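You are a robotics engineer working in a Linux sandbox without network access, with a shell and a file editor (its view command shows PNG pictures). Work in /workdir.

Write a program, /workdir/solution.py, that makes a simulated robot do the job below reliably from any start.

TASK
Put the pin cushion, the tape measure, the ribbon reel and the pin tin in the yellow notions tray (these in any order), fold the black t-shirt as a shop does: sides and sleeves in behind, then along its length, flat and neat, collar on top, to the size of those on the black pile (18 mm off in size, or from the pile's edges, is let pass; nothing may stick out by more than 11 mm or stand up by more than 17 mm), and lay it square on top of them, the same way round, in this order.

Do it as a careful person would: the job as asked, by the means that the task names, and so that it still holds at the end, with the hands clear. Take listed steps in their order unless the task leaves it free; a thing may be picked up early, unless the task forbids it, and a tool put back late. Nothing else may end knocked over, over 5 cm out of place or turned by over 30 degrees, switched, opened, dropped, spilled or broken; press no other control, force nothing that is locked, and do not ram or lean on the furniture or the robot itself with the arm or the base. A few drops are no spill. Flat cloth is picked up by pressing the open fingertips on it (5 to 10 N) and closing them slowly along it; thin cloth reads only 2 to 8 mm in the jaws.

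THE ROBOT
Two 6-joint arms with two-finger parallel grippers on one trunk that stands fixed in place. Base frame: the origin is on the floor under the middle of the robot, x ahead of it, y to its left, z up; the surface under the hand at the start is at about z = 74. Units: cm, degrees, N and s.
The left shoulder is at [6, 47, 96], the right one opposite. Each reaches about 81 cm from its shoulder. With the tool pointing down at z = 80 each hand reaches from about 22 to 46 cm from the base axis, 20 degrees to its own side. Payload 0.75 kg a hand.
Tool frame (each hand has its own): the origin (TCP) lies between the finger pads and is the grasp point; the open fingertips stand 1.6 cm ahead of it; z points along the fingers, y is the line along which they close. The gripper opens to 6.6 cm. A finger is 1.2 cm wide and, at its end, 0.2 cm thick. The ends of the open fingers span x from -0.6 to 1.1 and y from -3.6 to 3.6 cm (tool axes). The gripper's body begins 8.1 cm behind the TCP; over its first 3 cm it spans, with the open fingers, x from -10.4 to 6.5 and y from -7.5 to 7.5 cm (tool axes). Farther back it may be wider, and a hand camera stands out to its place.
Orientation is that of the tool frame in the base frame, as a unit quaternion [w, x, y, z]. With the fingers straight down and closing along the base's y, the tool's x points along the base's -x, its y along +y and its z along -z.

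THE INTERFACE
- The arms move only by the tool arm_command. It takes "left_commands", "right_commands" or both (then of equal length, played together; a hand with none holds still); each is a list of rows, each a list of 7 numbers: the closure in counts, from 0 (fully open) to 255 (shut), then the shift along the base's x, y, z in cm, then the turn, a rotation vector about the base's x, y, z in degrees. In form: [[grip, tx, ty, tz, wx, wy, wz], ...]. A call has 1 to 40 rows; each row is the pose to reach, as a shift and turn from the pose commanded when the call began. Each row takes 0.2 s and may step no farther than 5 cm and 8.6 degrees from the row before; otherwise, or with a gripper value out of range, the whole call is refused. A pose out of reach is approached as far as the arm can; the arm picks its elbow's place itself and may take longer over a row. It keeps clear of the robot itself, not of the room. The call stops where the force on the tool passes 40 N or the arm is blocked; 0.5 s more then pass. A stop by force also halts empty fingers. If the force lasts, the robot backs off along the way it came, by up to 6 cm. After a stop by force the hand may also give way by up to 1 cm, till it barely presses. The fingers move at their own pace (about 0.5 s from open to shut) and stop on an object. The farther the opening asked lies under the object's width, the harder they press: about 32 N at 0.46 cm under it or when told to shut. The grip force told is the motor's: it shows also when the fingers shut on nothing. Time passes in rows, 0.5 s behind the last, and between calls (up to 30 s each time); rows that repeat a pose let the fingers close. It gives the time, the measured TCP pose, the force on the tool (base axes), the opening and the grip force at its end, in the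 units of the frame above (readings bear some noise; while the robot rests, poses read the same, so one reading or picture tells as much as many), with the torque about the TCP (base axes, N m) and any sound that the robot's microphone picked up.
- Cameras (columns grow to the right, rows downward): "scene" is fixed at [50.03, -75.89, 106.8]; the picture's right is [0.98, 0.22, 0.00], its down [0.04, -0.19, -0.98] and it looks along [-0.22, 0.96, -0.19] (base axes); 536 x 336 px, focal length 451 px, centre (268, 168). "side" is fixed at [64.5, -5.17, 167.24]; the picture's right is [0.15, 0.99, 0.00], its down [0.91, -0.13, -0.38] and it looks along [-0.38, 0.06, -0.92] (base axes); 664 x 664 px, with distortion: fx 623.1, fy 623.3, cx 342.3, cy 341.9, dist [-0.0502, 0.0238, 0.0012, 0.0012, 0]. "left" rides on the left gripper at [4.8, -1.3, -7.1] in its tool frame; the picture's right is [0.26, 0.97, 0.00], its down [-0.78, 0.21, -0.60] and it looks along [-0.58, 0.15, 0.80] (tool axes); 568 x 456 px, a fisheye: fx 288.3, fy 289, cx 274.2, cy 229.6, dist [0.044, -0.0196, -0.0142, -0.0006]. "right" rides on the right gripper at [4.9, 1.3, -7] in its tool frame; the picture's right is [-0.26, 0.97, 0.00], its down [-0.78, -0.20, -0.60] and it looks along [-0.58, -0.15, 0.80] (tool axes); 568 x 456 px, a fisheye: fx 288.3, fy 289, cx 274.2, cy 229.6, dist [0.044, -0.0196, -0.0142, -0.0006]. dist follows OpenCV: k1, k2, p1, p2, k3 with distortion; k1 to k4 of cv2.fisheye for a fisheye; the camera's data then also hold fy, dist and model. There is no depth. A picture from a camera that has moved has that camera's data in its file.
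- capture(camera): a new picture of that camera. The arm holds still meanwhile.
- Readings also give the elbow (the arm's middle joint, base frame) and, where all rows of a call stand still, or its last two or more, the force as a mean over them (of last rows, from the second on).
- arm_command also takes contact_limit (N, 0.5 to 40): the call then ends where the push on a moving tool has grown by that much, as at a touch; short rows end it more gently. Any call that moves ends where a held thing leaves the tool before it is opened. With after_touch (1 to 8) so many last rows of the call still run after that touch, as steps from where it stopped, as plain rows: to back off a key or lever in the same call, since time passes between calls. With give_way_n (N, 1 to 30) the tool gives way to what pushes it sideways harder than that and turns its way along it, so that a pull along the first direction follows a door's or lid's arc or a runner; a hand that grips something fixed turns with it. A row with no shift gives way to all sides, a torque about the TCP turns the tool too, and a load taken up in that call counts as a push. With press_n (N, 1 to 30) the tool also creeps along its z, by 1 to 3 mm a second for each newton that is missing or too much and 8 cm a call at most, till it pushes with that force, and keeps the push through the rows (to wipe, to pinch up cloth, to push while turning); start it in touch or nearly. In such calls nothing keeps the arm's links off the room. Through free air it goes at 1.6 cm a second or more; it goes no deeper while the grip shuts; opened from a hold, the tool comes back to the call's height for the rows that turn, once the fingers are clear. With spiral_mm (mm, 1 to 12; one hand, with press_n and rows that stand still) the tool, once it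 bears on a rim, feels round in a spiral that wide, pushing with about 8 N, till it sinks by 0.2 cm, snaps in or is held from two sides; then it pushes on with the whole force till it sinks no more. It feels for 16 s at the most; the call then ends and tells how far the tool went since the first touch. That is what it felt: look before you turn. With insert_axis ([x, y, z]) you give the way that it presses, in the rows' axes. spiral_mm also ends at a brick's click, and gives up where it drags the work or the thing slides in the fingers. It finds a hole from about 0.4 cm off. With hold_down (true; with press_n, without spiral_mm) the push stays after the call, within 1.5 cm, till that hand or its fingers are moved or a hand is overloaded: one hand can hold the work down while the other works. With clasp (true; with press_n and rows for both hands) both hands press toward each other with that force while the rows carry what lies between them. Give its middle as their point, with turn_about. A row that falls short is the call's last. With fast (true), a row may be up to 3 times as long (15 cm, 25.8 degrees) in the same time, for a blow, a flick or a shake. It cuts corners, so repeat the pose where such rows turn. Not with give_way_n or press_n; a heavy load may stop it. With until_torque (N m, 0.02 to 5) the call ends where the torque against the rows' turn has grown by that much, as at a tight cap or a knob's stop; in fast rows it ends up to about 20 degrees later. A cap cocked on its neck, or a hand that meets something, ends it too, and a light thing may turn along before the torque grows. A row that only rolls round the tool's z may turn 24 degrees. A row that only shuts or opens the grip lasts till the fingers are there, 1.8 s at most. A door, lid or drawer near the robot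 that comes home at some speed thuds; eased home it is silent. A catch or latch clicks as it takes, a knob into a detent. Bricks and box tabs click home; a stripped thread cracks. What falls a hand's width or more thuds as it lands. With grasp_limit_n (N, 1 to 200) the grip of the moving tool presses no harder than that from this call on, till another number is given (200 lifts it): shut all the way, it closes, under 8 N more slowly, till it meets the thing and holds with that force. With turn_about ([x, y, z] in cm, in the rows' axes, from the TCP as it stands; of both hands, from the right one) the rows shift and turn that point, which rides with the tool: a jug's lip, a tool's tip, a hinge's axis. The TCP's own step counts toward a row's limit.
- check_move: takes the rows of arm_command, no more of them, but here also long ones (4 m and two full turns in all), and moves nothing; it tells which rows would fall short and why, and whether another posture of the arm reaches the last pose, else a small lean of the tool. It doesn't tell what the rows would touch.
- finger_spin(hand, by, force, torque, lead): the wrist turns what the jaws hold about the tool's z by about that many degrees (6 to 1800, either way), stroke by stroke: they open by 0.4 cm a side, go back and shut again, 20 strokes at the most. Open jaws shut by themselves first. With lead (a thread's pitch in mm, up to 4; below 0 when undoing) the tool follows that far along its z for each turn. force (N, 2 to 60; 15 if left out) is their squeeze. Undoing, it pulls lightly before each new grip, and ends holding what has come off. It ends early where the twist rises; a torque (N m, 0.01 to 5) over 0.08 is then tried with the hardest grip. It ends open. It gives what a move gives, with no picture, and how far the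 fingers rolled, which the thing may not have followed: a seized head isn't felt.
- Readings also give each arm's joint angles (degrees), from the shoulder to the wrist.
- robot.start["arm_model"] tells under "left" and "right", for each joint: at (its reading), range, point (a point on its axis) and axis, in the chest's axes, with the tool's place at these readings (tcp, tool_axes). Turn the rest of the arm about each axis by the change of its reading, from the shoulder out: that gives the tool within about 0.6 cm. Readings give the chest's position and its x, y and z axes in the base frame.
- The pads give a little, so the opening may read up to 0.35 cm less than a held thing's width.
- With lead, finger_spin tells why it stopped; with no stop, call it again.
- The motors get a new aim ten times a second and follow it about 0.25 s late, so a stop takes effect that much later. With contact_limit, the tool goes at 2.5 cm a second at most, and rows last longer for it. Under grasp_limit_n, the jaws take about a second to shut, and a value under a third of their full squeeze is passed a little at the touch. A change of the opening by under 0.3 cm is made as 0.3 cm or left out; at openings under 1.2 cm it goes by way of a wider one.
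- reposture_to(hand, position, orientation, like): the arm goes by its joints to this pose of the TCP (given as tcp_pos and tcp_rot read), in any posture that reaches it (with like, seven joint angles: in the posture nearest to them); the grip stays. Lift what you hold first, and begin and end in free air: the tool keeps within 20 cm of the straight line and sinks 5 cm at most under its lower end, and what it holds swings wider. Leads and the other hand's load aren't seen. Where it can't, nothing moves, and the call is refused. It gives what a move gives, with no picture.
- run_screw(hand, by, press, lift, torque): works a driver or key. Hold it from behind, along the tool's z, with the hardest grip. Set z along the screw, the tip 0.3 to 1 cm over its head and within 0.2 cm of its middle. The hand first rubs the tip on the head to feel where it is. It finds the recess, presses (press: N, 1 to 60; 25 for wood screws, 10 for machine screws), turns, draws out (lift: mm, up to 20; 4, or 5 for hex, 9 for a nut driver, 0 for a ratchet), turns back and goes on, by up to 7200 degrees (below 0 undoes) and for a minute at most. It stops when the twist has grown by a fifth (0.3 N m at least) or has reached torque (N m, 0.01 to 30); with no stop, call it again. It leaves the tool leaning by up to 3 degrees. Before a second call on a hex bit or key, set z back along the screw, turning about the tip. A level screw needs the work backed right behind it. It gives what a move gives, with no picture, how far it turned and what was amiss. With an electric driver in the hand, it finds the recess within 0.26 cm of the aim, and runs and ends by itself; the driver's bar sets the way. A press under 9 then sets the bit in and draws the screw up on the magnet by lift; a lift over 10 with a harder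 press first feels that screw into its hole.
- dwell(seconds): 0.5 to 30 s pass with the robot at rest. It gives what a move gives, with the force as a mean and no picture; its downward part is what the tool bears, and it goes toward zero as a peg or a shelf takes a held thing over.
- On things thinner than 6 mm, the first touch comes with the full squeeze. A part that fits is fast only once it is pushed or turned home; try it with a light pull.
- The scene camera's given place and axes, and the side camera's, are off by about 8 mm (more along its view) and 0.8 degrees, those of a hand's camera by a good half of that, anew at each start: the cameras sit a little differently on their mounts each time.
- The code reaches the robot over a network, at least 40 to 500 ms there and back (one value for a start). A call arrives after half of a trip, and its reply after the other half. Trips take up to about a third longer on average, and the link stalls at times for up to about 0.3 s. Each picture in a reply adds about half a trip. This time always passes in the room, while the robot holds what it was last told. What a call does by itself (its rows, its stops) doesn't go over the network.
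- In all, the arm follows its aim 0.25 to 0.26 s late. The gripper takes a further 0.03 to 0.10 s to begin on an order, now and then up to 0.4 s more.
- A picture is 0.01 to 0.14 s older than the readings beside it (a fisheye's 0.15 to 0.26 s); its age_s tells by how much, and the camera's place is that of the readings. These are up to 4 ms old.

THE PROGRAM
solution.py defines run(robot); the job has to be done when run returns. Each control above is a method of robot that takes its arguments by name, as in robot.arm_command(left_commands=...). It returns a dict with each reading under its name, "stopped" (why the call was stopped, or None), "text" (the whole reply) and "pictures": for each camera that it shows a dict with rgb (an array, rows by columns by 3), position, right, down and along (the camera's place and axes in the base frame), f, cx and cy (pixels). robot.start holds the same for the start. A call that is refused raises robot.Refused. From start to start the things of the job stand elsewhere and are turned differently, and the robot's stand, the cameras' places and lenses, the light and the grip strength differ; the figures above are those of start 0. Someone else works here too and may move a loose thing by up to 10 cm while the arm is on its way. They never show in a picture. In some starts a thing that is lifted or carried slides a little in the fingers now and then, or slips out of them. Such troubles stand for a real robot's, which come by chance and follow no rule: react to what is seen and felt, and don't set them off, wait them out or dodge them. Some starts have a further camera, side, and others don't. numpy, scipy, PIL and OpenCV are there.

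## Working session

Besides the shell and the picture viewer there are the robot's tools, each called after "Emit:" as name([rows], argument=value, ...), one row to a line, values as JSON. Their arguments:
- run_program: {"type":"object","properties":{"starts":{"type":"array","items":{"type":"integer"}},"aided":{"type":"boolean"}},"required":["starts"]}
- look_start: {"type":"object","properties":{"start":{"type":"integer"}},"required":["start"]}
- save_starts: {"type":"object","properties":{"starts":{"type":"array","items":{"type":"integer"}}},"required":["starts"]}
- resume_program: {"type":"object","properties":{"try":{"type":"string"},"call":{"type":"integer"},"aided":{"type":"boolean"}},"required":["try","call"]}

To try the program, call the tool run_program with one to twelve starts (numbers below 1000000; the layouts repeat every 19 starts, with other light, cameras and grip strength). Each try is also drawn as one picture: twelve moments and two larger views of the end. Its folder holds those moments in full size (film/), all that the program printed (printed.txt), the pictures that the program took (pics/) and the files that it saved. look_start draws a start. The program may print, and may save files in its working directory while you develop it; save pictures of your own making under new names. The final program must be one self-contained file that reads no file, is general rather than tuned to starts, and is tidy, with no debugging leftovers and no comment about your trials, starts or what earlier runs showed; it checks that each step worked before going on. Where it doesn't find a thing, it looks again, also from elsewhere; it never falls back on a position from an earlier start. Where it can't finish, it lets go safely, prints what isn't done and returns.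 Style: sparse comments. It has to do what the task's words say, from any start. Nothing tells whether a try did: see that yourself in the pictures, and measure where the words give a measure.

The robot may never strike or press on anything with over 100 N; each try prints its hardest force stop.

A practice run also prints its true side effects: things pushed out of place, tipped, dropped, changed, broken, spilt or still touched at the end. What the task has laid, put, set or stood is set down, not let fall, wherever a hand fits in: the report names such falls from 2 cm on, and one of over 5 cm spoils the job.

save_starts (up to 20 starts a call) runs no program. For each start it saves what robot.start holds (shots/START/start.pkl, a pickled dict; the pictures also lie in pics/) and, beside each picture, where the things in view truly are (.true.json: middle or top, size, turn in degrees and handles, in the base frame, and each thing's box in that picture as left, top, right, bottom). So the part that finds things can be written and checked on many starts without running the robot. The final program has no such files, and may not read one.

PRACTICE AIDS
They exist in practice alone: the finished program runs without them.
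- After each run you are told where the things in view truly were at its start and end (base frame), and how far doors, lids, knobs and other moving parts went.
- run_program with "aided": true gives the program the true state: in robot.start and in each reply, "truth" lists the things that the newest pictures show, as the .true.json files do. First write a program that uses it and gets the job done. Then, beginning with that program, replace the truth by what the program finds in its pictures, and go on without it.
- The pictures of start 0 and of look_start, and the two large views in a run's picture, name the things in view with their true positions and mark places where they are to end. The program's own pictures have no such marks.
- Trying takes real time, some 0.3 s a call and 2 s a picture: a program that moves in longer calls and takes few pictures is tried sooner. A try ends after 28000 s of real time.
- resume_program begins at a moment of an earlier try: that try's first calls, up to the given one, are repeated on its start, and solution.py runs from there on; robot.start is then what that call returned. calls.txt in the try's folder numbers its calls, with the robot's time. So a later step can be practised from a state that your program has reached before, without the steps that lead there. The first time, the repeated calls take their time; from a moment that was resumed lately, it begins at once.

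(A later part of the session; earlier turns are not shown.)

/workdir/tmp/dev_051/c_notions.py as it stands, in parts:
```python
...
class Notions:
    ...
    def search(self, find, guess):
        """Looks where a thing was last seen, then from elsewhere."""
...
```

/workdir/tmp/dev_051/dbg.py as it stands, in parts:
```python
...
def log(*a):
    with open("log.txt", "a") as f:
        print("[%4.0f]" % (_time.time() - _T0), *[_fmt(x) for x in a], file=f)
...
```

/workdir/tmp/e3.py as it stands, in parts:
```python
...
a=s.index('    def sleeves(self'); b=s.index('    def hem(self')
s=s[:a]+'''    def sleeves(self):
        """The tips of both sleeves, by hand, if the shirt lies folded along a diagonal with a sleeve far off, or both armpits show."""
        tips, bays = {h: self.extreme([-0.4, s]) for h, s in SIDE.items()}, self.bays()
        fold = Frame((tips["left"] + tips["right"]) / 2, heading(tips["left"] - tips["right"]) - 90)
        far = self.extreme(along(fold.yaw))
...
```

```bash
cd /workdir; cat dev/d_spread.py; for r in runs/051_*; do echo "$r $(grep -c STEP $r/log.txt) $(grep -B3 -m1 FLAT $r/log.txt | grep -o 't=[0-9.]*' | tail -1) end $(grep -o ' t=[0-9.]*' $r/log.txt | tail -1) $(tail -1 $r/log.txt | cut -c1-7) $(grep SLIP $r/log.txt | cut -c12-60 | tr '\n' ';')"; done
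```

```text
# ---------------------------------------------------------------- spreading the shirt out

LENGTH, HALF = 48.5, 17.2
SHAPE = np.array([[-1.3, 0], [-1, 3], [0, 5.2], [-5.5, 17.5], [-9, 24.5], [-18.5, 21.5], [-19.5, HALF], [-LENGTH, HALF]])


class Spreader(Cloth):
    """Works the shirt from any heap to lying flat, face down, with its hem toward the robot."""

    def trail(self, hand, short):
        """Lets the shirt hang from one hand, then draws it out over the table, so that its lowest point trails last."""
        s, free, arms = SIDE[hand], other(hand), self.arms
        x = max(self.near + 15, 38)
        top = np.array([x, s * (47 - np.sqrt(70 ** 2 - (x - 6) ** 2)), 132])
        end = top + ([-8, 38 * s, -47] if short else [-8, 57 * s, -41])
        self.bear({hand: [(arms.aim[hand][0] + 8 * UP, None, None), (top, tool(radial(hand, top), 60), None), STILL,
                          (top - 32 * short * UP, None, None), (end, tool(radial(hand, end), 35 if short else 15), None)],
                   free: [(arms.aim[free][0] + 8 * UP, None, OPEN), ((x - 10, -38 * s, 104), tool(), None), STILL, STILL,
                          ((x - 5, -5 * s, 104), tool(), None)]}, [hand], rest=2)
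        return unit(top[:2] - end[:2])

    def take_lowest(self, hand, way):
        """Pinches the end of the trailing shirt; False if that is out of reach or not to be had."""
        watch = self.arms.aim[hand]
        for depth in (1.5, 2.5, 4):
            if self.silhouette([self.eyes.picture(hand)]):
                log("LOWEST", hand, self.extreme(way))
                if distance(hand, self.extreme(way)) > 71:
                    break
                if self.pinch({hand: self.corner(self.extreme(way), depth)}):
                    return True
                self.let_go([hand])
                self.arms.go(hand, *watch, OPEN, rest=2)
            else:
                self.arms.go(hand, watch[0] - at(3 * depth * way, -4), rest=2)
        return False

    def chain(self, hand):
        """From one hold, the hands take the lowest point in turn, till they have two corners far apart."""
        enough, self.by_sleeve = (42 if self.by_sleeve else 47, 47, 0), False
        for least in enough:
            if not any(self.take_lowest(other(hand), self.trail(hand, short)) for short in (False, True)):
                self.arms.withdraw()
                raise Slip("the shirt's lowest point could not be pinched")
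            span, hand = norm(self.arms.tip("left") - self.arms.tip("right")) + 2, other(hand)
            log("SPAN", span)
            if span > least:
                break
        self.lays = 0
        self.stretch(span, np.clip(self.near + 38.5, 66, 72), 35)

    def side_by_side(self, span, yaws, toward, points, **options):
        """Moves both hands, span apart, through points (x, z, tilt)."""
        self.bear({h: [((x, s * span / 2, z), tool(yaws[h], tilt, -toward * s), None) for x, z, tilt in points]
                   for h, s in SIDE.items()}, **options)

    def raise_both(self, z):
        self.bear({h: [(at(self.arms.aim[h][0], z), None, None)] for h in HANDS})

    def stretch(self, span, far, drop):
        """Hangs the shirt between the hands and lays it down toward the robot; what would pass the table's edge is laid back."""
        end = far - drop - 3
        stop = max(end, self.near + 3.5)
        short = (stop - end) / (far - end)
        surplus = short * (drop + 2)
        self.raise_both(92)
        self.side_by_side(span, {"left": -50, "right": 50}, 50,
                          [(48, TABLE + drop + 8, 40), (far, TABLE + drop + 4, 50),
                           (stop, TABLE + 2 + surplus, 10 + 40 * short), (stop + 0.75 * surplus, TABLE + 2, 10)], slack=6)
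        self.let_go(HANDS)

    def span(self, grasped):
        """How far apart the hands can hold what they have just taken from the table."""
        if not grasped:
            raise Slip("a corner of the shirt could not be pinched")
        return norm(self.arms.aim["left"][0] - self.arms.aim["right"][0]) + 0.6

    def bays(self):
        """The bays of the outline, deepest first: depth, bottom and nearer cape. At an armpit, that cape is the sleeve."""
        edge, found = outline(self.chart, self.mask), []
        capes = np.sort(cv2.convexHull(edge.astype(np.float32), returnPoints=False).ravel())
        for first, last in zip(capes, np.r_[capes[1:], capes[0] + len(edge)]):
            shore = edge[np.arange(first, last + 1) % len(edge)]
            depths = np.abs(Frame(shore[0], heading(shore[-1] - shore[0])).local(shore)[:, 1])
            bottom = shore[depths.argmax()]
            if bottom[0] > self.near + 2 and self.chart.sample(self.chart.grown(self.seen, -1.0), [bottom])[0] > 0.5:
                found.append((depths.max(), bottom, min(shore[0], shore[-1], key=lambda cape: norm(cape - bottom))))
        return sorted(found, key=lambda bay: -bay[0])

    def sleeves(self):
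        """The tips of both sleeves, by hand, if the shirt lies folded along a diagonal with a sleeve far off, or both armpits show."""
        tips, bays = {h: self.extreme([-0.4, s]) for h, s in SIDE.items()}, self.bays()
        fold = Frame((tips["left"] + tips["right"]) / 2, heading(tips["left"] - tips["right"]) - 90)
        far = self.extreme(along(fold.yaw))
        ahead, left = fold.local(far)
        hand = "left" if left > 0 else "right"
        armpits = [fold.local(bottom)[1] for depth, bottom, cape in bays if depth > 2 and fold.local(cape)[0] > 8]
        log("diagonal?", tips, ahead, left, armpits, bays[:2])
        if norm(tips["left"] - tips["right"]) > 46 and 19 < ahead < 39 and abs(left) < 22 and distance(hand, far) < 73:
            if armpits and SIDE[hand] * (armpits[0] - left) > -3 and norm(far - tips[other(hand)]) > 41.5:
                return {**tips, hand: far}
        tips = dict(zip(HANDS, sorted((cape for depth, _, cape in bays[:2] if depth > 2.5), key=lambda cape: -cape[1])))
        if len(tips) == 2 and norm(tips["left"] - tips["right"]) > 45 and max(self.awkwardness(h, tips[h]) for h in HANDS) < 2:
            return tips

    def hem(self):
        """Frame in the middle of the hem, heading out of the shirt, and half its length, if it lies open on the far side."""
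        found = []
        for out in range(-45, 46, 15):
            left, right = self.extreme(along(out + 45)), self.extreme(along(out - 45))
            edge, half = Frame((left + right) / 2, heading(left - right) - 90), norm(left - right) / 2
            if -3 < half - HALF < 1 and abs(wrap(edge.yaw)) < 40:
                missing = 1 - self.covered(edge, (-15, -1.5), (2 - half, half - 2))
                beside = sum(self.covered(edge, (-12, -1.5), side) for side in ((half + 2.5, half + 6), (-half - 6, -half - 2.5)))
                beyond = self.covered(edge, (1.5, 4), (-half, half))
                if missing < 0.06 and beside < 0.1 and beyond < 0.1:
                    found.append((abs(half - HALF) + 10 * (missing + beside + beyond), edge, half))
        log("hem?", [(f[0], f[1].origin, f[1].yaw, f[2]) for f in found[:1] + found[-1:]])
        return min(found, key=lambda f: f[0])[1:] if found else None

    def use_hem(self, edge, half):
        """Lays the shirt by its hem if both corners can be had; else brings them nearer."""
        corners = {h: (edge.place(0, s * half), edge.yaw - 135 * s) for h, s in SIDE.items()}
        if all(distance(h, corners[h][0]) < 68.5 for h in HANDS):
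            self.lay_by_hem(corners)
        else:
            self.shove(edge, Frame((min(edge.origin[0] - 2, max(59, self.near + 31)), 0), 0), -9, 11)

    def lay_by_hem(self, corners):
        """Hangs the shirt from the corners of its hem and draws it down toward the robot in one sweep."""
        line = heading(corners["left"][0] - corners["right"][0])
        rots = {h: level_tool(h, corners[h][0], line) for h in HANDS}
        span = self.span(self.pegs({h: (*corners[h], rots[h]) for h in HANDS}))
        yaws = {h: np.copysign(90, wrap(yaw_of(rots[h]) + 90 - line)) for h in HANDS}
        self.raise_both(88)
        self.side_by_side(span, yaws, 22, [(48, 127, 60)])
        self.side_by_side(span, yaws, 22, [(71, 126, 80), (69, 116, 72), (50, 97, 45), (30, 77, 10), (25.3, 75.3, 0)],
                          slack=8, step=4.6, turn=8)
        self.lay_down(HANDS, 180, 1.5)

    def fit_shape(self):
        """Frame between the collar's tips of a shirt that lies flat, collar away; None if it does not."""
        sheet = Chart(-75, 25, -45, 45, 0.3)
        polygon = (np.vstack([SHAPE, SHAPE[::-1] * [1, -1]]) - sheet.origin)[:, ::-1] / sheet.cell
        inside = cv2.fillPoly(np.zeros(sheet.x.shape, np.uint8), [np.round(polygon).astype(np.int32)], 1)
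        depth = sheet.cell * (ndimage.distance_transform_edt(inside) - ndimage.distance_transform_edt(1 - inside))
        edge = outline(self.chart, self.mask)
        edge = edge[(edge[:, 0] > self.near + 1.5) & (self.chart.sample(self.chart.grown(self.seen, -1.0), edge) > 0.5)]
        if self.chart.area(self.mask) < 900:
            return None

        def misses(pose):
            return sheet.sample(depth, Frame(pose, pose[2]).local(edge))

        start = [edge[:, 0].max(), self.chart.y[self.mask].mean(), 0]
        pose = least_squares(misses, start, loss="cauchy", x_scale=[1, 1, 2], max_nfev=40).x
        frame = Frame(pose, pose[2])
        ahead, left = frame.local(edge).T
        body, collar = np.abs(misses(pose)[abs(left) < HALF + 2]), misses(pose)[(ahead > -8) & (abs(left) < 12)]
        log("flat?", pose, np.percentile(body, [50, 90, 100]), collar.max(initial=0), self.chart.area(self.print))
        if np.percentile(body, 90) < 2 and collar.max(initial=0) < 1.9 and abs(frame.yaw) < 20:
            return frame

    def awkwardness(self, hand, points):
        """How far points lie outside the part of the table where a hand pinches with ease."""
        return (np.maximum(np.linalg.norm(points - SHOULDER[hand][:2], axis=-1) - 68, 0)
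                + np.maximum(max(self.near, 25) + 2 - points[..., 0], 0)
                + np.maximum(2.5 - off_square(points, *self.notions.tray, TRAY_HALF), 0))

    def take_any(self):
        """Pinches a sleeve if one shows; else the tip farthest from the shirt's middle, or the next time the one farthest ahead."""
        middle = self.chart.xy[self.mask].mean(0)
        capes = [(h, cape) for depth, _, cape in self.bays()[:2] for h in sorted(HANDS, key=lambda h: distance(h, cape))
                 if depth > 2.5 and self.awkwardness(h, cape) < 1.5]
        self.by_sleeve = bool(capes) and not self.misses
        hand, middle = capes[0] if self.by_sleeve else ("right" if middle[1] < 3 else "left", middle)
        self.arms.rest(other(hand))
        if self.by_sleeve:
            tip = middle
        else:
            self.silhouette(self.pictures + [self.eyes.look_at(hand, middle, 38, -10 * SIDE[hand])])
            edge = outline(self.chart, self.mask)
            score = edge[:, 0] if self.takes % 2 else np.linalg.norm(edge - middle, axis=1) - 0.15 * edge[:, 0]
            tip, self.takes = edge[np.argmax(score - 5 * self.awkwardness(hand, edge))], self.takes + 1
        log("ANY", hand, tip, self.by_sleeve)
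        self.take_tips({hand: tip}, (1.5, 4, 7))

    def advance(self):
        """One step toward the flat lay, chosen by how the shirt lies; returns its frame once it is flat and face down."""
        for hand in HANDS:
            if self.holds(hand):
                return self.chain(hand)
        self.survey()
        side_shot(self.arms)
        frame = self.fit_shape()
        if frame and self.chart.area(self.print) < 10:
            return frame
        self.lays += 1
        if frame:
            # Face up: with the hands on each other's sides of the shirt, the next lay comes out face down.
            self.pinch({"right": (frame.place(max(self.near + 4, 31) - frame.origin[0], 11), 70)})
        elif self.lays < 8 and (hem := self.hem()):
            self.use_hem(*hem)
        elif self.lays < 5 and (tips := self.sleeves()):
            self.stretch(self.span(self.take_tips(tips)), np.clip(self.near + 36, 68, 70), 38)
        else:
            self.take_any()
runs/051_start4011 5  end  t=711.2 [3098]  
runs/051_start4013 26  end  t=1057.1 [5869]   the shirt does not lie neatly on the pile;
runs/051_start4015 5  end  t=647.0 [3064]  
runs/051_start4018 5  end  t=606.4 [3098]   the shirt slipped from the fingers;
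runs/051_start4019 5  end  t=795.9 [3339]  
runs/051_start4020 11  end  t=782.9 [3804]  
runs/051_start4021 7  end  t=768.8 [3478]  
runs/051_start4023 5  end  t=665.6 [3197]  
runs/051_start4025 16  end  t=982.7 [4699]   the shirt slipped from the fingers; the folded shirt could not be taken up;
runs/051_start4026 9  end  t=724.3 [3457]  
runs/051_start4027 5  end  t=659.5 [3144]  
runs/051_start4044 15  end  t=1111.8 [5140]   the shirt slipped from the fingers; the shirt is not folded to size;
```

```bash
cd /workdir; sed -n '/#329 /,$p' runs/051_start4019/log.txt | grep -v " pic \|TEXT" | cut -c1-200 | head -40; ls runs/051_start4019/film runs/051_start4019/pics | tail -50 | tr '\n' ' '; grep -h "stopped in row" runs/05[01]_*/log.txt | grep -v TEXT | grep -v grasp_limit | grep -v contact_limit | cut -c1-170
```

```text
[3013] #329 t=670.4 r 11 to [33.5, -38.5, 75.6] tilt 20 err [0.2, 0.0, 0.7] F [-1, 0, 4] w 6.59  stopped in row 11 (right hand): the force on the tool passed its limit at 44 N (the readings are from a
[3015] #330 t=672.3 r 5 to [31.5, -37.4, 91.0] tilt 21 err [-0.3, 0.0, 0.2] F [0, 0, -2] w 6.59   
[3017] #331 t=674.5 r 8 to [39.2, -46.2, 111.0] tilt 4 err [0.2, 0.0, -0.2] F [-3, 1, -2] w 6.59   
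[3019] PILE [46.02, -47.46, 62.91] [21.99, 20.03] [0, 0] []
[3020] PUSH [3.0, 2.3, 0.0, 2.0] expect [47.82, -48.33, 65.44]
[3024] #333 t=678.9 r 11 to [30.1, -41.9, 75.7] tilt 15 err [-0.1, -0.0, -0.0] F [1, 1, 1] w 5.5   
[3055] #334 t=682.4 r 14 to [37.4, -46.1, 75.6] tilt 13 err [-0.1, 0.1, -0.2] F [-3, 1, 1] w 5.5   
[3058] #335 t=684.0 r 5 to [35.1, -45.1, 91.0] tilt 13 err [0.4, -0.0, 0.2] F [-1, 1, -1] w 5.5   
[3060] #336 t=686.3 r 8 to [41.0, -46.9, 111.0] tilt 4 err [0.2, 0.0, -0.3] F [-3, 0, -2] w 6.43   
[3063] #338 t=688.0 r 4 to [45.1, -48.3, 111.0] tilt 4 err [0.2, 0.1, -0.3] F [-4, 1, -3] w 6.43   
[3065] PILE [51.85, -49.88, 72.64] [22.01, 20.05] [0, 0] []
[3065] PUSH [2.0, -6.9, 0.0, 4.5] expect [49.89, -53.92, 55.54]
[3069] #340 t=692.4 r 17 to [62.4, -36.0, 75.3] tilt 18 err [0.1, -0.1, 0.2] F [1, 0, 1] w 2.82   
[3097] #341 t=695.5 r 12 to [62.2, -46.5, 75.2] tilt 17 err [0.2, 0.3, 0.2] F [-7, 0, 2] w 2.82   
[3100] #342 t=697.2 r 5 to [63.6, -44.4, 91.0] tilt 17 err [0.1, -0.1, -0.2] F [3, 0, -1] w 2.82   
[3103] #343 t=700.3 r 12 to [43.3, -51.6, 111.0] tilt 4 err [0.3, 0.1, 0.3] F [4, -1, 2] w 6.59   
[3105] PILE [47.84, -54.77, 52.8] [22.01, 20.06] [0, 0] []
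[3105] PUSH [0.0, 2.3, 0.0, 3.0] expect [49.57, -52.33, 56.6]
[3109] #345 t=704.5 r 16 to [40.3, -68.5, 75.2] tilt 20 err [0.1, 0.1, 0.0] F [0, -1, 0] w 6.59   
[3132] #346 t=707.6 r 12 to [44.8, -63.8, 75.1] tilt 20 err [-0.1, -0.3, -0.2] F [-3, 0, 1] w 6.59   
[3140] #347 t=709.3 r 5 to [43.4, -65.9, 91.0] tilt 20 err [0.3, 0.0, -0.1] F [0, 0, -2] w 6.59   
[3143] #348 t=712.6 r 13 to [42.7, -50.5, 111.0] tilt 4 err [0.0, -0.1, -0.3] F [-2, 0, -3] w 6.59   
[3145] PILE [49.39, -52.86, 56.16] [22.02, 20.07] [0, 0] []
[3145] PUSH [3.0, -6.9, 0.0, 10.5] expect [55.47, -61.16, 16.26]
[3153] #350 t=716.0 r 11 to [40.5, -41.4, 75.2] tilt 20 err [0.4, -0.1, 1.5] F [-2, 2, 5] w 6.59  stopped in row 11 (right hand): the force on the tool passed its limit at 49 N (the readings are from 
[3157] #351 t=717.7 r 5 to [38.8, -40.1, 91.0] tilt 22 err [-0.1, -0.1, -0.1] F [-1, 0, -2] w 6.59   
[3160] #352 t=720.0 r 8 to [42.7, -50.7, 111.0] tilt 4 err [0.1, 0.1, -0.4] F [-4, 0, -2] w 6.59   
[3162] PILE [49.55, -52.95, 56.01] [22.02, 20.08] [0, 0] []
[3162] PUSH [1.0, -2.3, 0.0, 3.0] expect [47.12, -51.19, 52.21]
[3165] #354 t=723.7 r 13 to [60.9, -63.4, 75.1] tilt 6 err [-0.2, 0.3, -0.3] F [-4, 1, 1] w 4.83   
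[3188] #355 t=727.0 r 13 to [54.0, -59.4, 75.2] tilt 20 err [-0.1, -0.1, -0.3] F [7, -4, -3] w 4.83   
[3194] #356 t=728.8 r 6 to [55.9, -60.9, 91.0] tilt 15 err [0.1, 0.3, -0.3] F [1, -1, -2] w 4.83   
[3196] #357 t=731.3 r 9 to [40.4, -49.3, 111.0] tilt 4 err [-0.1, 0.0, 0.4] F [3, -1, 2] w 6.59   
[3198] PILE [45.96, -50.52, 52.51] [22.03, 20.09] [0, 0] []
[3198] PUSH [3.0, -4.6, 0.0, 14.0] expect [53.82, -61.84, 17.05]
[3201] #359 t=734.5 r 11 to [37.9, -38.5, 75.3] tilt 20 err [-0.2, 0.2, -0.1] F [0, 1, 0] w 6.59   
[3251] #360 t=739.1 r 20 to [55.2, -50.5, 75.0] tilt 20 err [-0.2, 0.6, -0.2] F [-4, 2, 0] w 6.59   
[3254] #361 t=740.8 r 5 to [54.4, -48.1, 91.0] tilt 20 err [-0.3, 0.3, -0.0] F [-1, 0, -1] w 6.59   
[3257] #362 t=743.2 r 9 to [47.6, -58.6, 111.0] tilt 4 err [-0.1, 0.2, -0.2] F [-5, 2, -3] w 6.59   
[3258] PILE [55.17, -63.9, 32.53] [22.02, 20.09] [0, 0] []
341_right.json 341_right.png 345_right.json 345_right.png 350_right.json 350_right.png 354_right.json 354_right.png 359_right.json 359_right.png 361_right.json 361_right.png 366_right.json 366_right.png 371_right.json 371_right.png 375_right.json 375_right.png 379_right.json 379_right.png 385_right.json 385_right.png 387_right.json 387_right.png 392_right.json 392_right.png 397_right.json 397_right.png 402_right.json 402_right.png 407_right.json 407_right.png 412_right.json 412_right.png 417_right.json 417_right.png 422_left.json 422_left.png 431_left.json 431_left.png 435_left.json 435_left.png 437_left.json 437_left.png 441_right.json 441_right.png 442_side.json 442_side.png 443_scene.json 443_scene.png [ 182] #70 t=101.8 l 12 to [61.2, 34.9, 78.7] tilt 0 err [-19.6, -8.5, 0.3] F [-1, 2, 0] w 1.69  stopped in row 5 (left hand): the held thing left the tool; the commanded
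[2179] #242 t=493.8 r 17 to [51.6, -42.9, 75.2] tilt 20 err [0.1, 0.0, 1.2] F [-2, 0, 4] w 6.6  stopped in row 17 (right hand): the force on the tool passed its limit at 
[2999] #283 t=602.0 r 13 to [62.9, -51.6, 74.5] tilt 3 err [0.5, 0.2, 1.7] F [0, 0, -2] w 6.6  stopped in row 13 (right hand): the force on the tool passed its limit at 4
[ 630] #101 t=172.6 l 38 to [36.5, 45.5, 91.0] tilt 14 err [-0.2, -0.2, 0.2] F [0, 0, 0] w 0.0  stopped in row 37 (left hand): the held thing left the tool; the commanded
[ 630] #101 t=172.6 r 38 to [39.5, -5.0, 104.0] tilt 5 err [0.4, -0.3, 0.1] F [2, 2, 1] w 6.6  stopped in row 37 (left hand): the held thing left the tool; the commanded 
[2212] #237 t=481.9 l 21 to [26.8, 8.4, 103.3] tilt 87 err [0.3, 0.2, 0.4] F [1, -1, 0] w 0.41  stopped in row 19 (right hand): the held thing left the tool; the commande
[2212] #237 t=481.9 r 21 to [27.1, -11.6, 103.3] tilt 87 err [0.0, -0.1, 0.4] F [0, 0, 0] w 0.0  stopped in row 19 (right hand): the held thing left the tool; the command
[2769] #285 t=576.8 r 11 to [31.7, -31.3, 75.3] tilt 21 err [0.2, 0.0, 1.4] F [-1, 0, 6] w 6.59  stopped in row 11 (right hand): the force on the tool passed its limit at
[2790] #289 t=584.5 r 11 to [29.4, -33.0, 75.5] tilt 20 err [0.1, -0.1, 0.9] F [-2, 2, 5] w 6.59  stopped in row 11 (right hand): the force on the tool passed its limit a
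[2834] #301 t=609.0 r 11 to [31.7, -31.4, 75.6] tilt 20 err [-0.1, 0.1, 1.1] F [-1, 1, 6] w 6.59  stopped in row 11 (right hand): the force on the tool passed its limit a
[2857] #305 t=618.1 r 11 to [29.5, -33.0, 75.6] tilt 20 err [0.3, -0.1, 0.8] F [-1, 1, 5] w 6.59  stopped in row 11 (right hand): the force on the tool passed its limit a
[2993] #325 t=662.6 r 11 to [35.9, -37.1, 75.4] tilt 20 err [-0.0, 0.1, 1.2] F [-2, -1, 2] w 6.59  stopped in row 11 (right hand): the force on the tool passed its limit 
[3013] #329 t=670.4 r 11 to [33.5, -38.5, 75.6] tilt 20 err [0.2, 0.0, 0.7] F [-1, 0, 4] w 6.59  stopped in row 11 (right hand): the force on the tool passed its limit at
[3153] #350 t=716.0 r 11 to [40.5, -41.4, 75.2] tilt 20 err [0.4, -0.1, 1.5] F [-2, 2, 5] w 6.59  stopped in row 11 (right hand): the force on the tool passed its limit a
[3524] #337 t=680.7 l 20 to [36.4, -10.6, 74.7] tilt 21 err [-1.9, 7.7, 0.1] F [1, -3, 5] w 6.51  stopped in row 15 (left hand): the force on the tool passed its limit at
[2172] #238 t=448.4 r 20 to [34.8, -12.2, 74.8] tilt 20 err [2.4, -3.5, 1.8] F [0, 1, 3] w 6.59  stopped in row 18 (right hand): the force on the tool passed its limit at
[2989] #218 t=483.6 l 11 to [48.0, 16.0, 127.0] tilt 59 err [6.7, -0.2, -16.9] F [-2, 1, -2] w 0.3  stopped in row 7 (right hand): the held thing left the tool; the comma
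[2989] #218 t=483.6 r 11 to [48.0, -16.0, 127.0] tilt 59 err [7.7, 0.3, -16.6] F [-2, -1, -2] w 0.0  stopped in row 7 (right hand): the held thing left the tool; the comm
[2540] #248 t=497.7 r 20 to [35.8, -14.5, 74.8] tilt 20 err [2.1, -4.3, 0.8] F [2, 0, -1] w 6.56  stopped in row 18 (right hand): the force on the tool passed its limit a
[2076] #221 t=436.1 r 20 to [34.7, -22.0, 74.9] tilt 20 err [1.0, -6.1, 0.8] F [0, 0, 0] w 6.57  stopped in row 16 (right hand): the force on the tool passed its limit at
[1332] #130 t=285.5 l 4 to [65.9, 15.3, 88.0] tilt 36 err [0.1, 0.1, -5.8] F [2, -1, -2] w 0.16  stopped in row 3 (right hand): the held thing left the tool; the commande
[1332] #130 t=285.5 r 4 to [65.1, -16.4, 88.0] tilt 29 err [0.2, 0.0, -5.5] F [1, 0, -1] w 0.0  stopped in row 3 (right hand): the held thing left the tool; the commanded
```

View /workdir/runs/051_start4019/film.png

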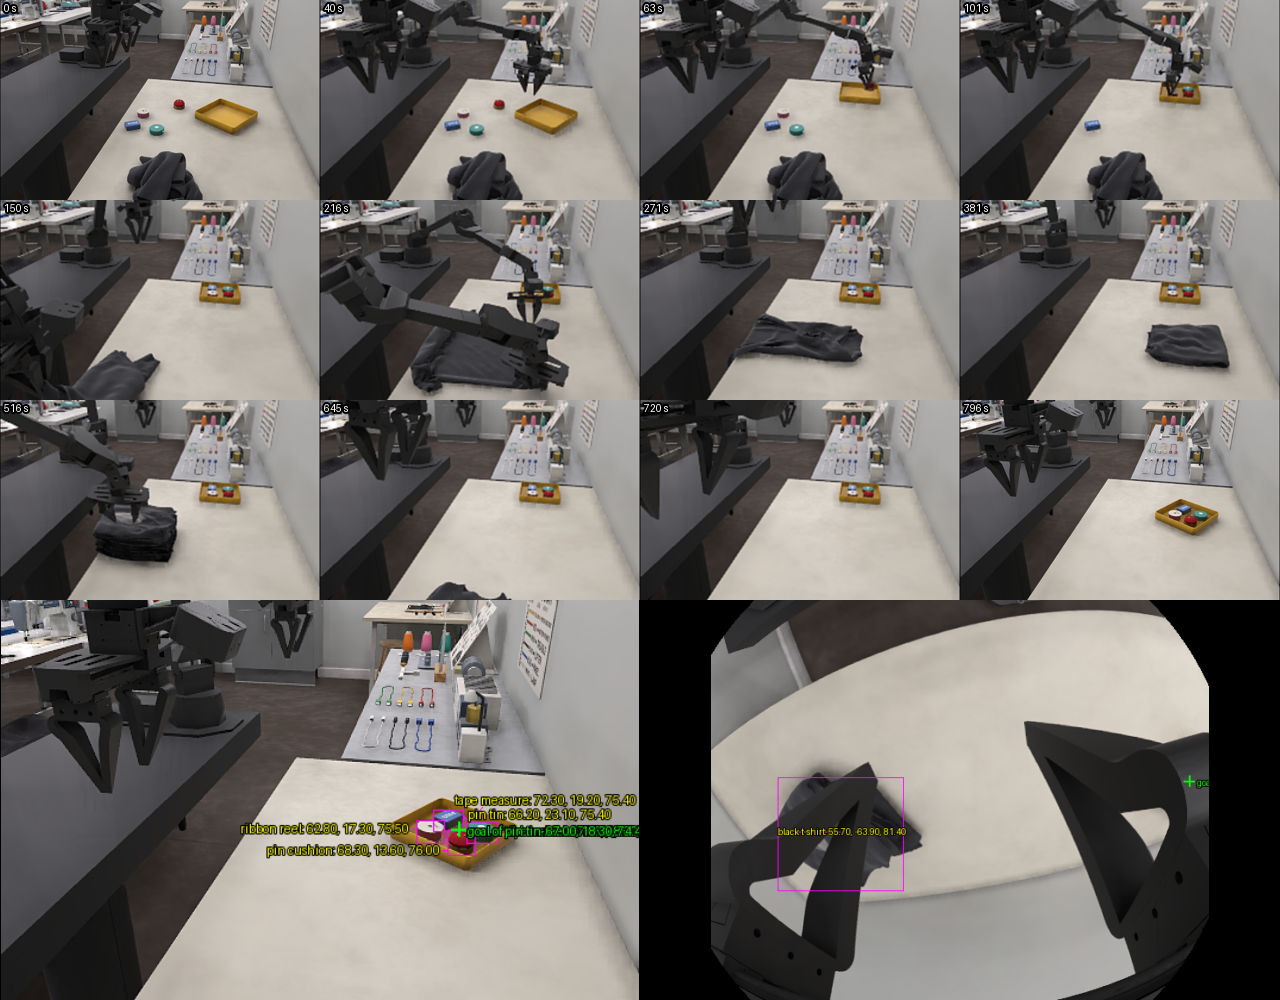

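```bash
cd /workdir; grep -n " pic " runs/051_start4019/log.txt | sed -n '/#284/,/#292/p'; grep -n "capture" runs/051_start4019/calls.txt | sed -n 1,400p | awk -F'[ :]+' '{print}' | grep -E " 57[0-9]\.| 58[0-9]\.| 71[0-9]\.| 73[0-9]\." | head; ls runs/051_start4019/pics | grep png | tr '\n' ' ' | cut -c1200-2000; ls runs/051_start4019/film
```

```text
418:[2758] #284 pic right 
425:[2778] #288 pic right 
432:[2797] #292 pic right 
284:284 573.1 s capture
288:288 580.8 s capture
292:292 588.6 s capture
349:349 712.7 s capture
358:358 731.4 s capture
 341_right.png 345_right.png 350_right.png 354_right.png 359_right.png 361_right.png 366_right.png 371_right.png 375_right.png 379_right.png 385_right.png 387_right.png 392_right.png 397_right.png 402_right.png 407_right.png 412_right.png 417_right.png 422_left.png 431_left.png 435_left.png 437_left.png 441_right.png 442_side.png 443_scene.png 
00_0s.png
01_40s.png
02_63s.png
03_101s.png
04_150s.png
05_216s.png
06_271s.png
07_381s.png
08_516s.png
09_645s.png
10_720s.png
11_796s.png
```

```bash
cd /workdir; python -c "
from PIL import Image
import glob
d='runs/051_start4019/pics/'
fs=[d+'%d_right.png'%n for n in (284,288,292,349,350,358,359) if glob.glob(d+'%d_right.png'%n)]
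print(fs)
ims=[Image.open(f).convert('RGB') for f in fs[:3]]+[Image.open('runs/051_start4019/film/10_720s.png').convert('RGB')]
W=Image.new('RGB',(1136,912))
for i,m in enumerate(ims): W.paste(m,(568*(i%2),456*(i//2)))
W.save('tmp/a.png')"
```

```text
['runs/051_start4019/pics/350_right.png', 'runs/051_start4019/pics/359_right.png']
```

View /workdir/tmp/a.png

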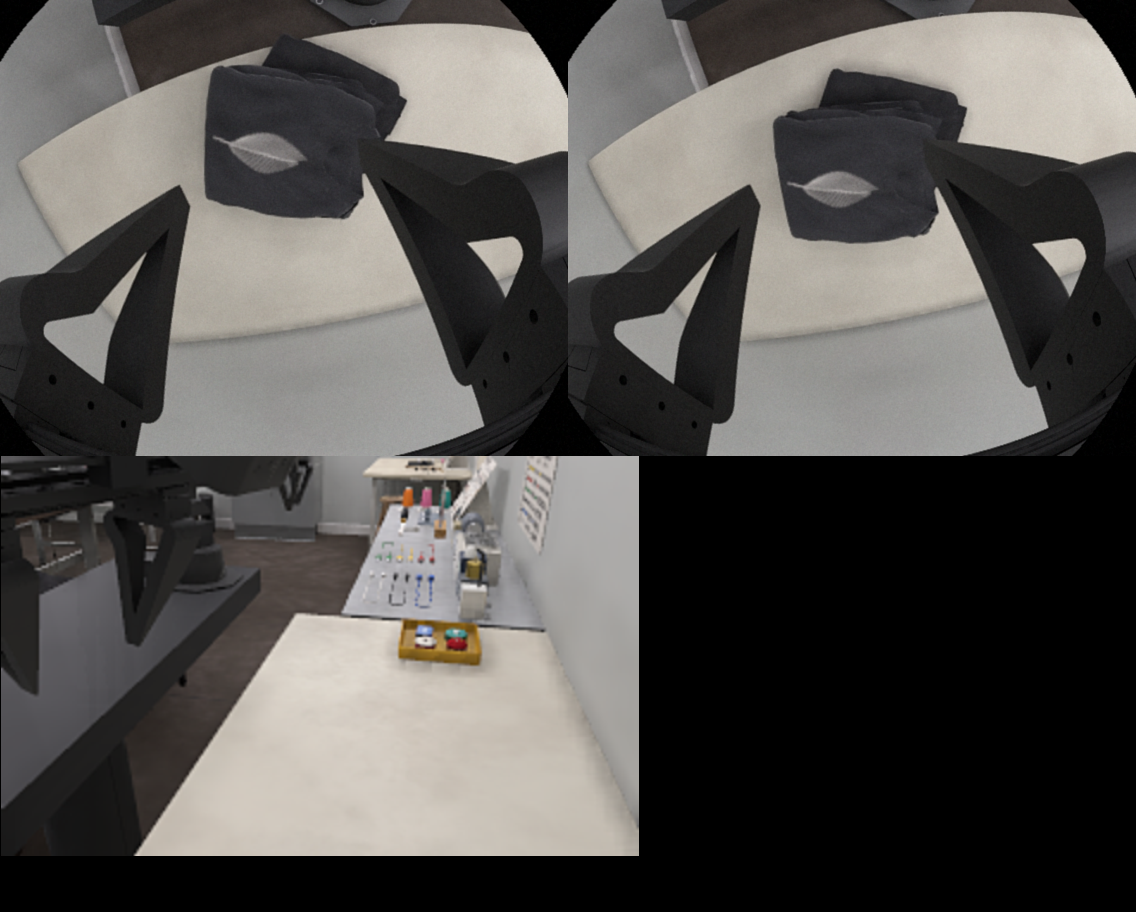

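```bash
cd /workdir; python -c "
from PIL import Image, ImageDraw
import glob,re
W=Image.new('RGB',(6*300,3*260))
def put(i,f,t):
    m=Image.open(f).convert('RGB').crop((130,0,430,260)); ImageDraw.Draw(m).text((2,2),t,fill='yellow'); W.paste(m,(300*(i%6),260*(i//6)))
fs=sorted(glob.glob('runs/051_start4019/pics/*_right.png'),key=lambda f:int(f.split('/')[-1][:3]))
sel=[f for f in fs if int(f.split('/')[-1][:3]) in (261,263,264,265,267,268,271,272,273,276,277,278,279,280,283,284,285,286,287,289)]
print([f[-13:-10] for f in fs if int(f.split('/')[-1][:3])>255])
for i,f in enumerate([f for f in fs if int(f.split('/')[-1][:3])>300][:6]): put(i,f,f[-13:-10])
for i,d in enumerate(sorted(glob.glob('runs/051_*'))):
    f=sorted(glob.glob(d+'/pics/*_right.png'),key=lambda f:int(f.split('/')[-1].split('_')[0]))[-1]
    put(6+i,f,d[-4:])
W.save('tmp/a.png')"; grep -c . runs/051_start4019/calls.txt; tail -3 runs/051_start4019/calls.txt;  sed -n '/#362 /,$p' runs/051_start4019/log.txt | grep "PILE\|PUSH"
```

```text
['260', '266', '271', '275', '303', '309', '315', '321', '323', '328', '333', '337', '341', '345', '350', '354', '359', '361', '366', '371', '375', '379', '385', '387', '392', '397', '402', '407', '412', '417', '441']
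395
393 792.3 s capture
394 794.8 s arm_command
395 795.9 s arm_command
[3258] PILE [55.17, -63.9, 32.53] [22.02, 20.09] [0, 0] []
[3258] PUSH [0.0, -6.9, 0.0, 2.0] expect [56.93, -62.94, 24.93]
[3294] PILE [56.37, -62.76, 28.33] [22.02, 20.11] [0, 0] []
```

View /workdir/tmp/a.png

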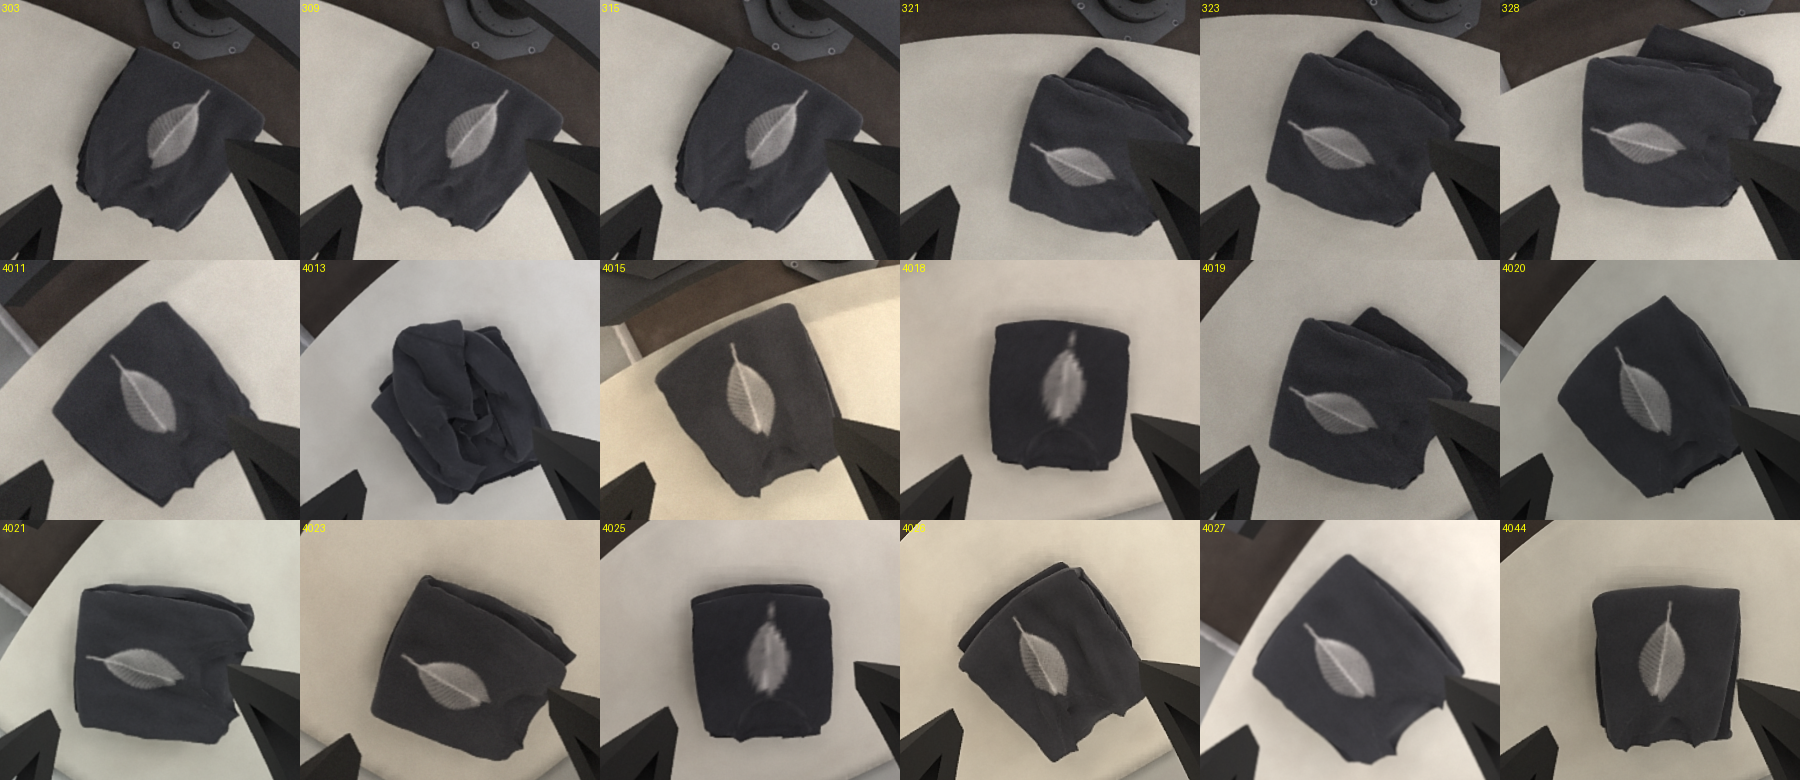

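```bash
cd /workdir; cat > tmp/pr.py <<'E'
import glob,re
import numpy as np
for d in sorted(glob.glob('runs/05[01]_*')):
    L=open(d+'/log.txt').read().split('\n'); cl=0; out=[]; n=0
    for i,l in enumerate(L):
        if '] PUSH' in l:
            n+=1
            ms=[]
            for m in L[i+1:i+9]:
                if 'PILE' in m: break
                g=re.search(r'#(\d+) t=(\S+) ([lr]) (\d+) to (\[.*?\]) tilt (\d+) err (\[.*?\]) F (\[.*?\]) w (\S+) (.*)',m)
                if g and eval(g[5])[2]<80: ms.append((g[1],g[3],eval(g[5]),eval(g[7]),eval(g[8]),'NOTOK' in g[10]))
            if not ms: continue
            c,h,p,e,F,bad=ms[0]
            dist=np.hypot(p[0]-6,p[1]-(47 if h=='l' else -47)); rise=0.3+F[2]/(700/dist) if F[2]>4.5 else 0
            free=not bad and len(ms)>1 and not ms[1][5]
            if rise or not free:
                out.append('#%s %s d%.0f z%.1f e%.1f F%d cl%.2f rise%.2f%s -> %s'%(c,h,dist,p[2],e[2],F[2],cl,rise,' BAD'*bad,[(m[2][2],m[3][2],m[4][2],'STOP'*m[5]) for m in ms[1:]]))
            cl=min(0.7*cl+0.3*(rise>0 or not free),0.6)
    print(d[5:],n); [print('    ',o) for o in out]
E
python tmp/pr.py
```

```text
050_start3002 8
050_start3003 10
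050_start3005 12
050_start3007 12
050_start3009 12
050_start3010 8
050_start3011 15
     #202 r d63 z74.8 e0.7 F5 cl0.00 rise0.75 -> [(75.5, 0.9, 5, '')]
     #207 r d54 z75.1 e1.0 F13 cl0.30 rise1.31 -> []
     #211 r d51 z75.2 e1.0 F15 cl0.51 rise1.39 -> []
     #215 r d47 z75.4 e0.8 F12 cl0.60 rise1.11 -> [(76.6, 0.0, -2, '')]
     #220 r d46 z75.4 e1.0 F20 cl0.60 rise1.61 -> []
     #224 r d51 z75.3 e1.0 F15 cl0.60 rise1.39 -> []
     #233 r d53 z75.1 e1.2 F15 cl0.42 rise1.43 -> []
     #242 r d46 z75.2 e1.2 F4 cl0.42 rise0.00 BAD -> []
     #251 r d50 z75.1 e1.2 F22 cl0.41 rise1.86 -> []
     #255 r d53 z75.3 e1.0 F17 cl0.59 rise1.58 -> []
050_start3015 11
     #283 r d57 z74.5 e1.7 F-2 cl0.00 rise0.00 BAD -> []
050_start3016 10
050_start3017 8
050_start3018 0
050_start3019 0
051_start4011 7
051_start4013 7
051_start4015 9
051_start4018 7
051_start4019 26
     #268 l d45 z74.8 e0.2 F14 cl0.00 rise1.20 -> []
     #273 r d68 z75.2 e1.0 F8 cl0.30 rise1.07 -> [(76.2, 0.3, 0, '')]
     #285 r d30 z75.3 e1.4 F6 cl0.36 rise0.56 BAD -> []
     #289 r d27 z75.5 e0.9 F5 cl0.55 rise0.49 BAD -> []
     #293 r d23 z75.6 e1.5 F0 cl0.60 rise0.00 BAD -> []
     #297 r d19 z75.6 e4.2 F1 cl0.60 rise0.00 BAD -> []
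     #301 r d30 z75.6 e1.1 F6 cl0.60 rise0.56 BAD -> []
     #305 r d27 z75.6 e0.8 F5 cl0.60 rise0.50 BAD -> []
     #316 r d52 z75.1 e0.7 F14 cl0.42 rise1.35 -> []
     #325 r d31 z75.4 e1.2 F2 cl0.42 rise0.00 BAD -> []
     #329 r d29 z75.6 e0.7 F4 cl0.59 rise0.00 BAD -> []
     #350 r d35 z75.2 e1.5 F5 cl0.21 rise0.55 BAD -> []
051_start4020 10
     #336 l d46 z74.8 e0.2 F2 cl0.00 rise0.00 -> [(74.7, 0.1, 5, 'STOP')]
051_start4021 10
051_start4023 12
     #237 r d39 z74.9 e0.9 F1 cl0.00 rise0.00 -> [(74.8, 1.8, 3, 'STOP')]
     #296 r d40 z75.0 e0.3 F9 cl0.10 rise0.82 -> [(75.8, 0.5, 0, '')]
     #306 r d49 z75.0 e0.3 F5 cl0.26 rise0.65 -> [(75.6, 0.2, 1, '')]
051_start4025 11
     #399 r d65 z74.8 e1.1 F7 cl0.00 rise0.95 -> [(75.6, 0.7, 1, '')]
051_start4026 10
     #247 r d38 z74.9 e0.1 F1 cl0.00 rise0.00 -> [(74.8, 0.8, -1, 'STOP')]
051_start4027 10
     #220 r d32 z75.0 e0.4 F1 cl0.00 rise0.00 -> [(74.9, 0.8, 0, 'STOP')]
051_start4044 9
```

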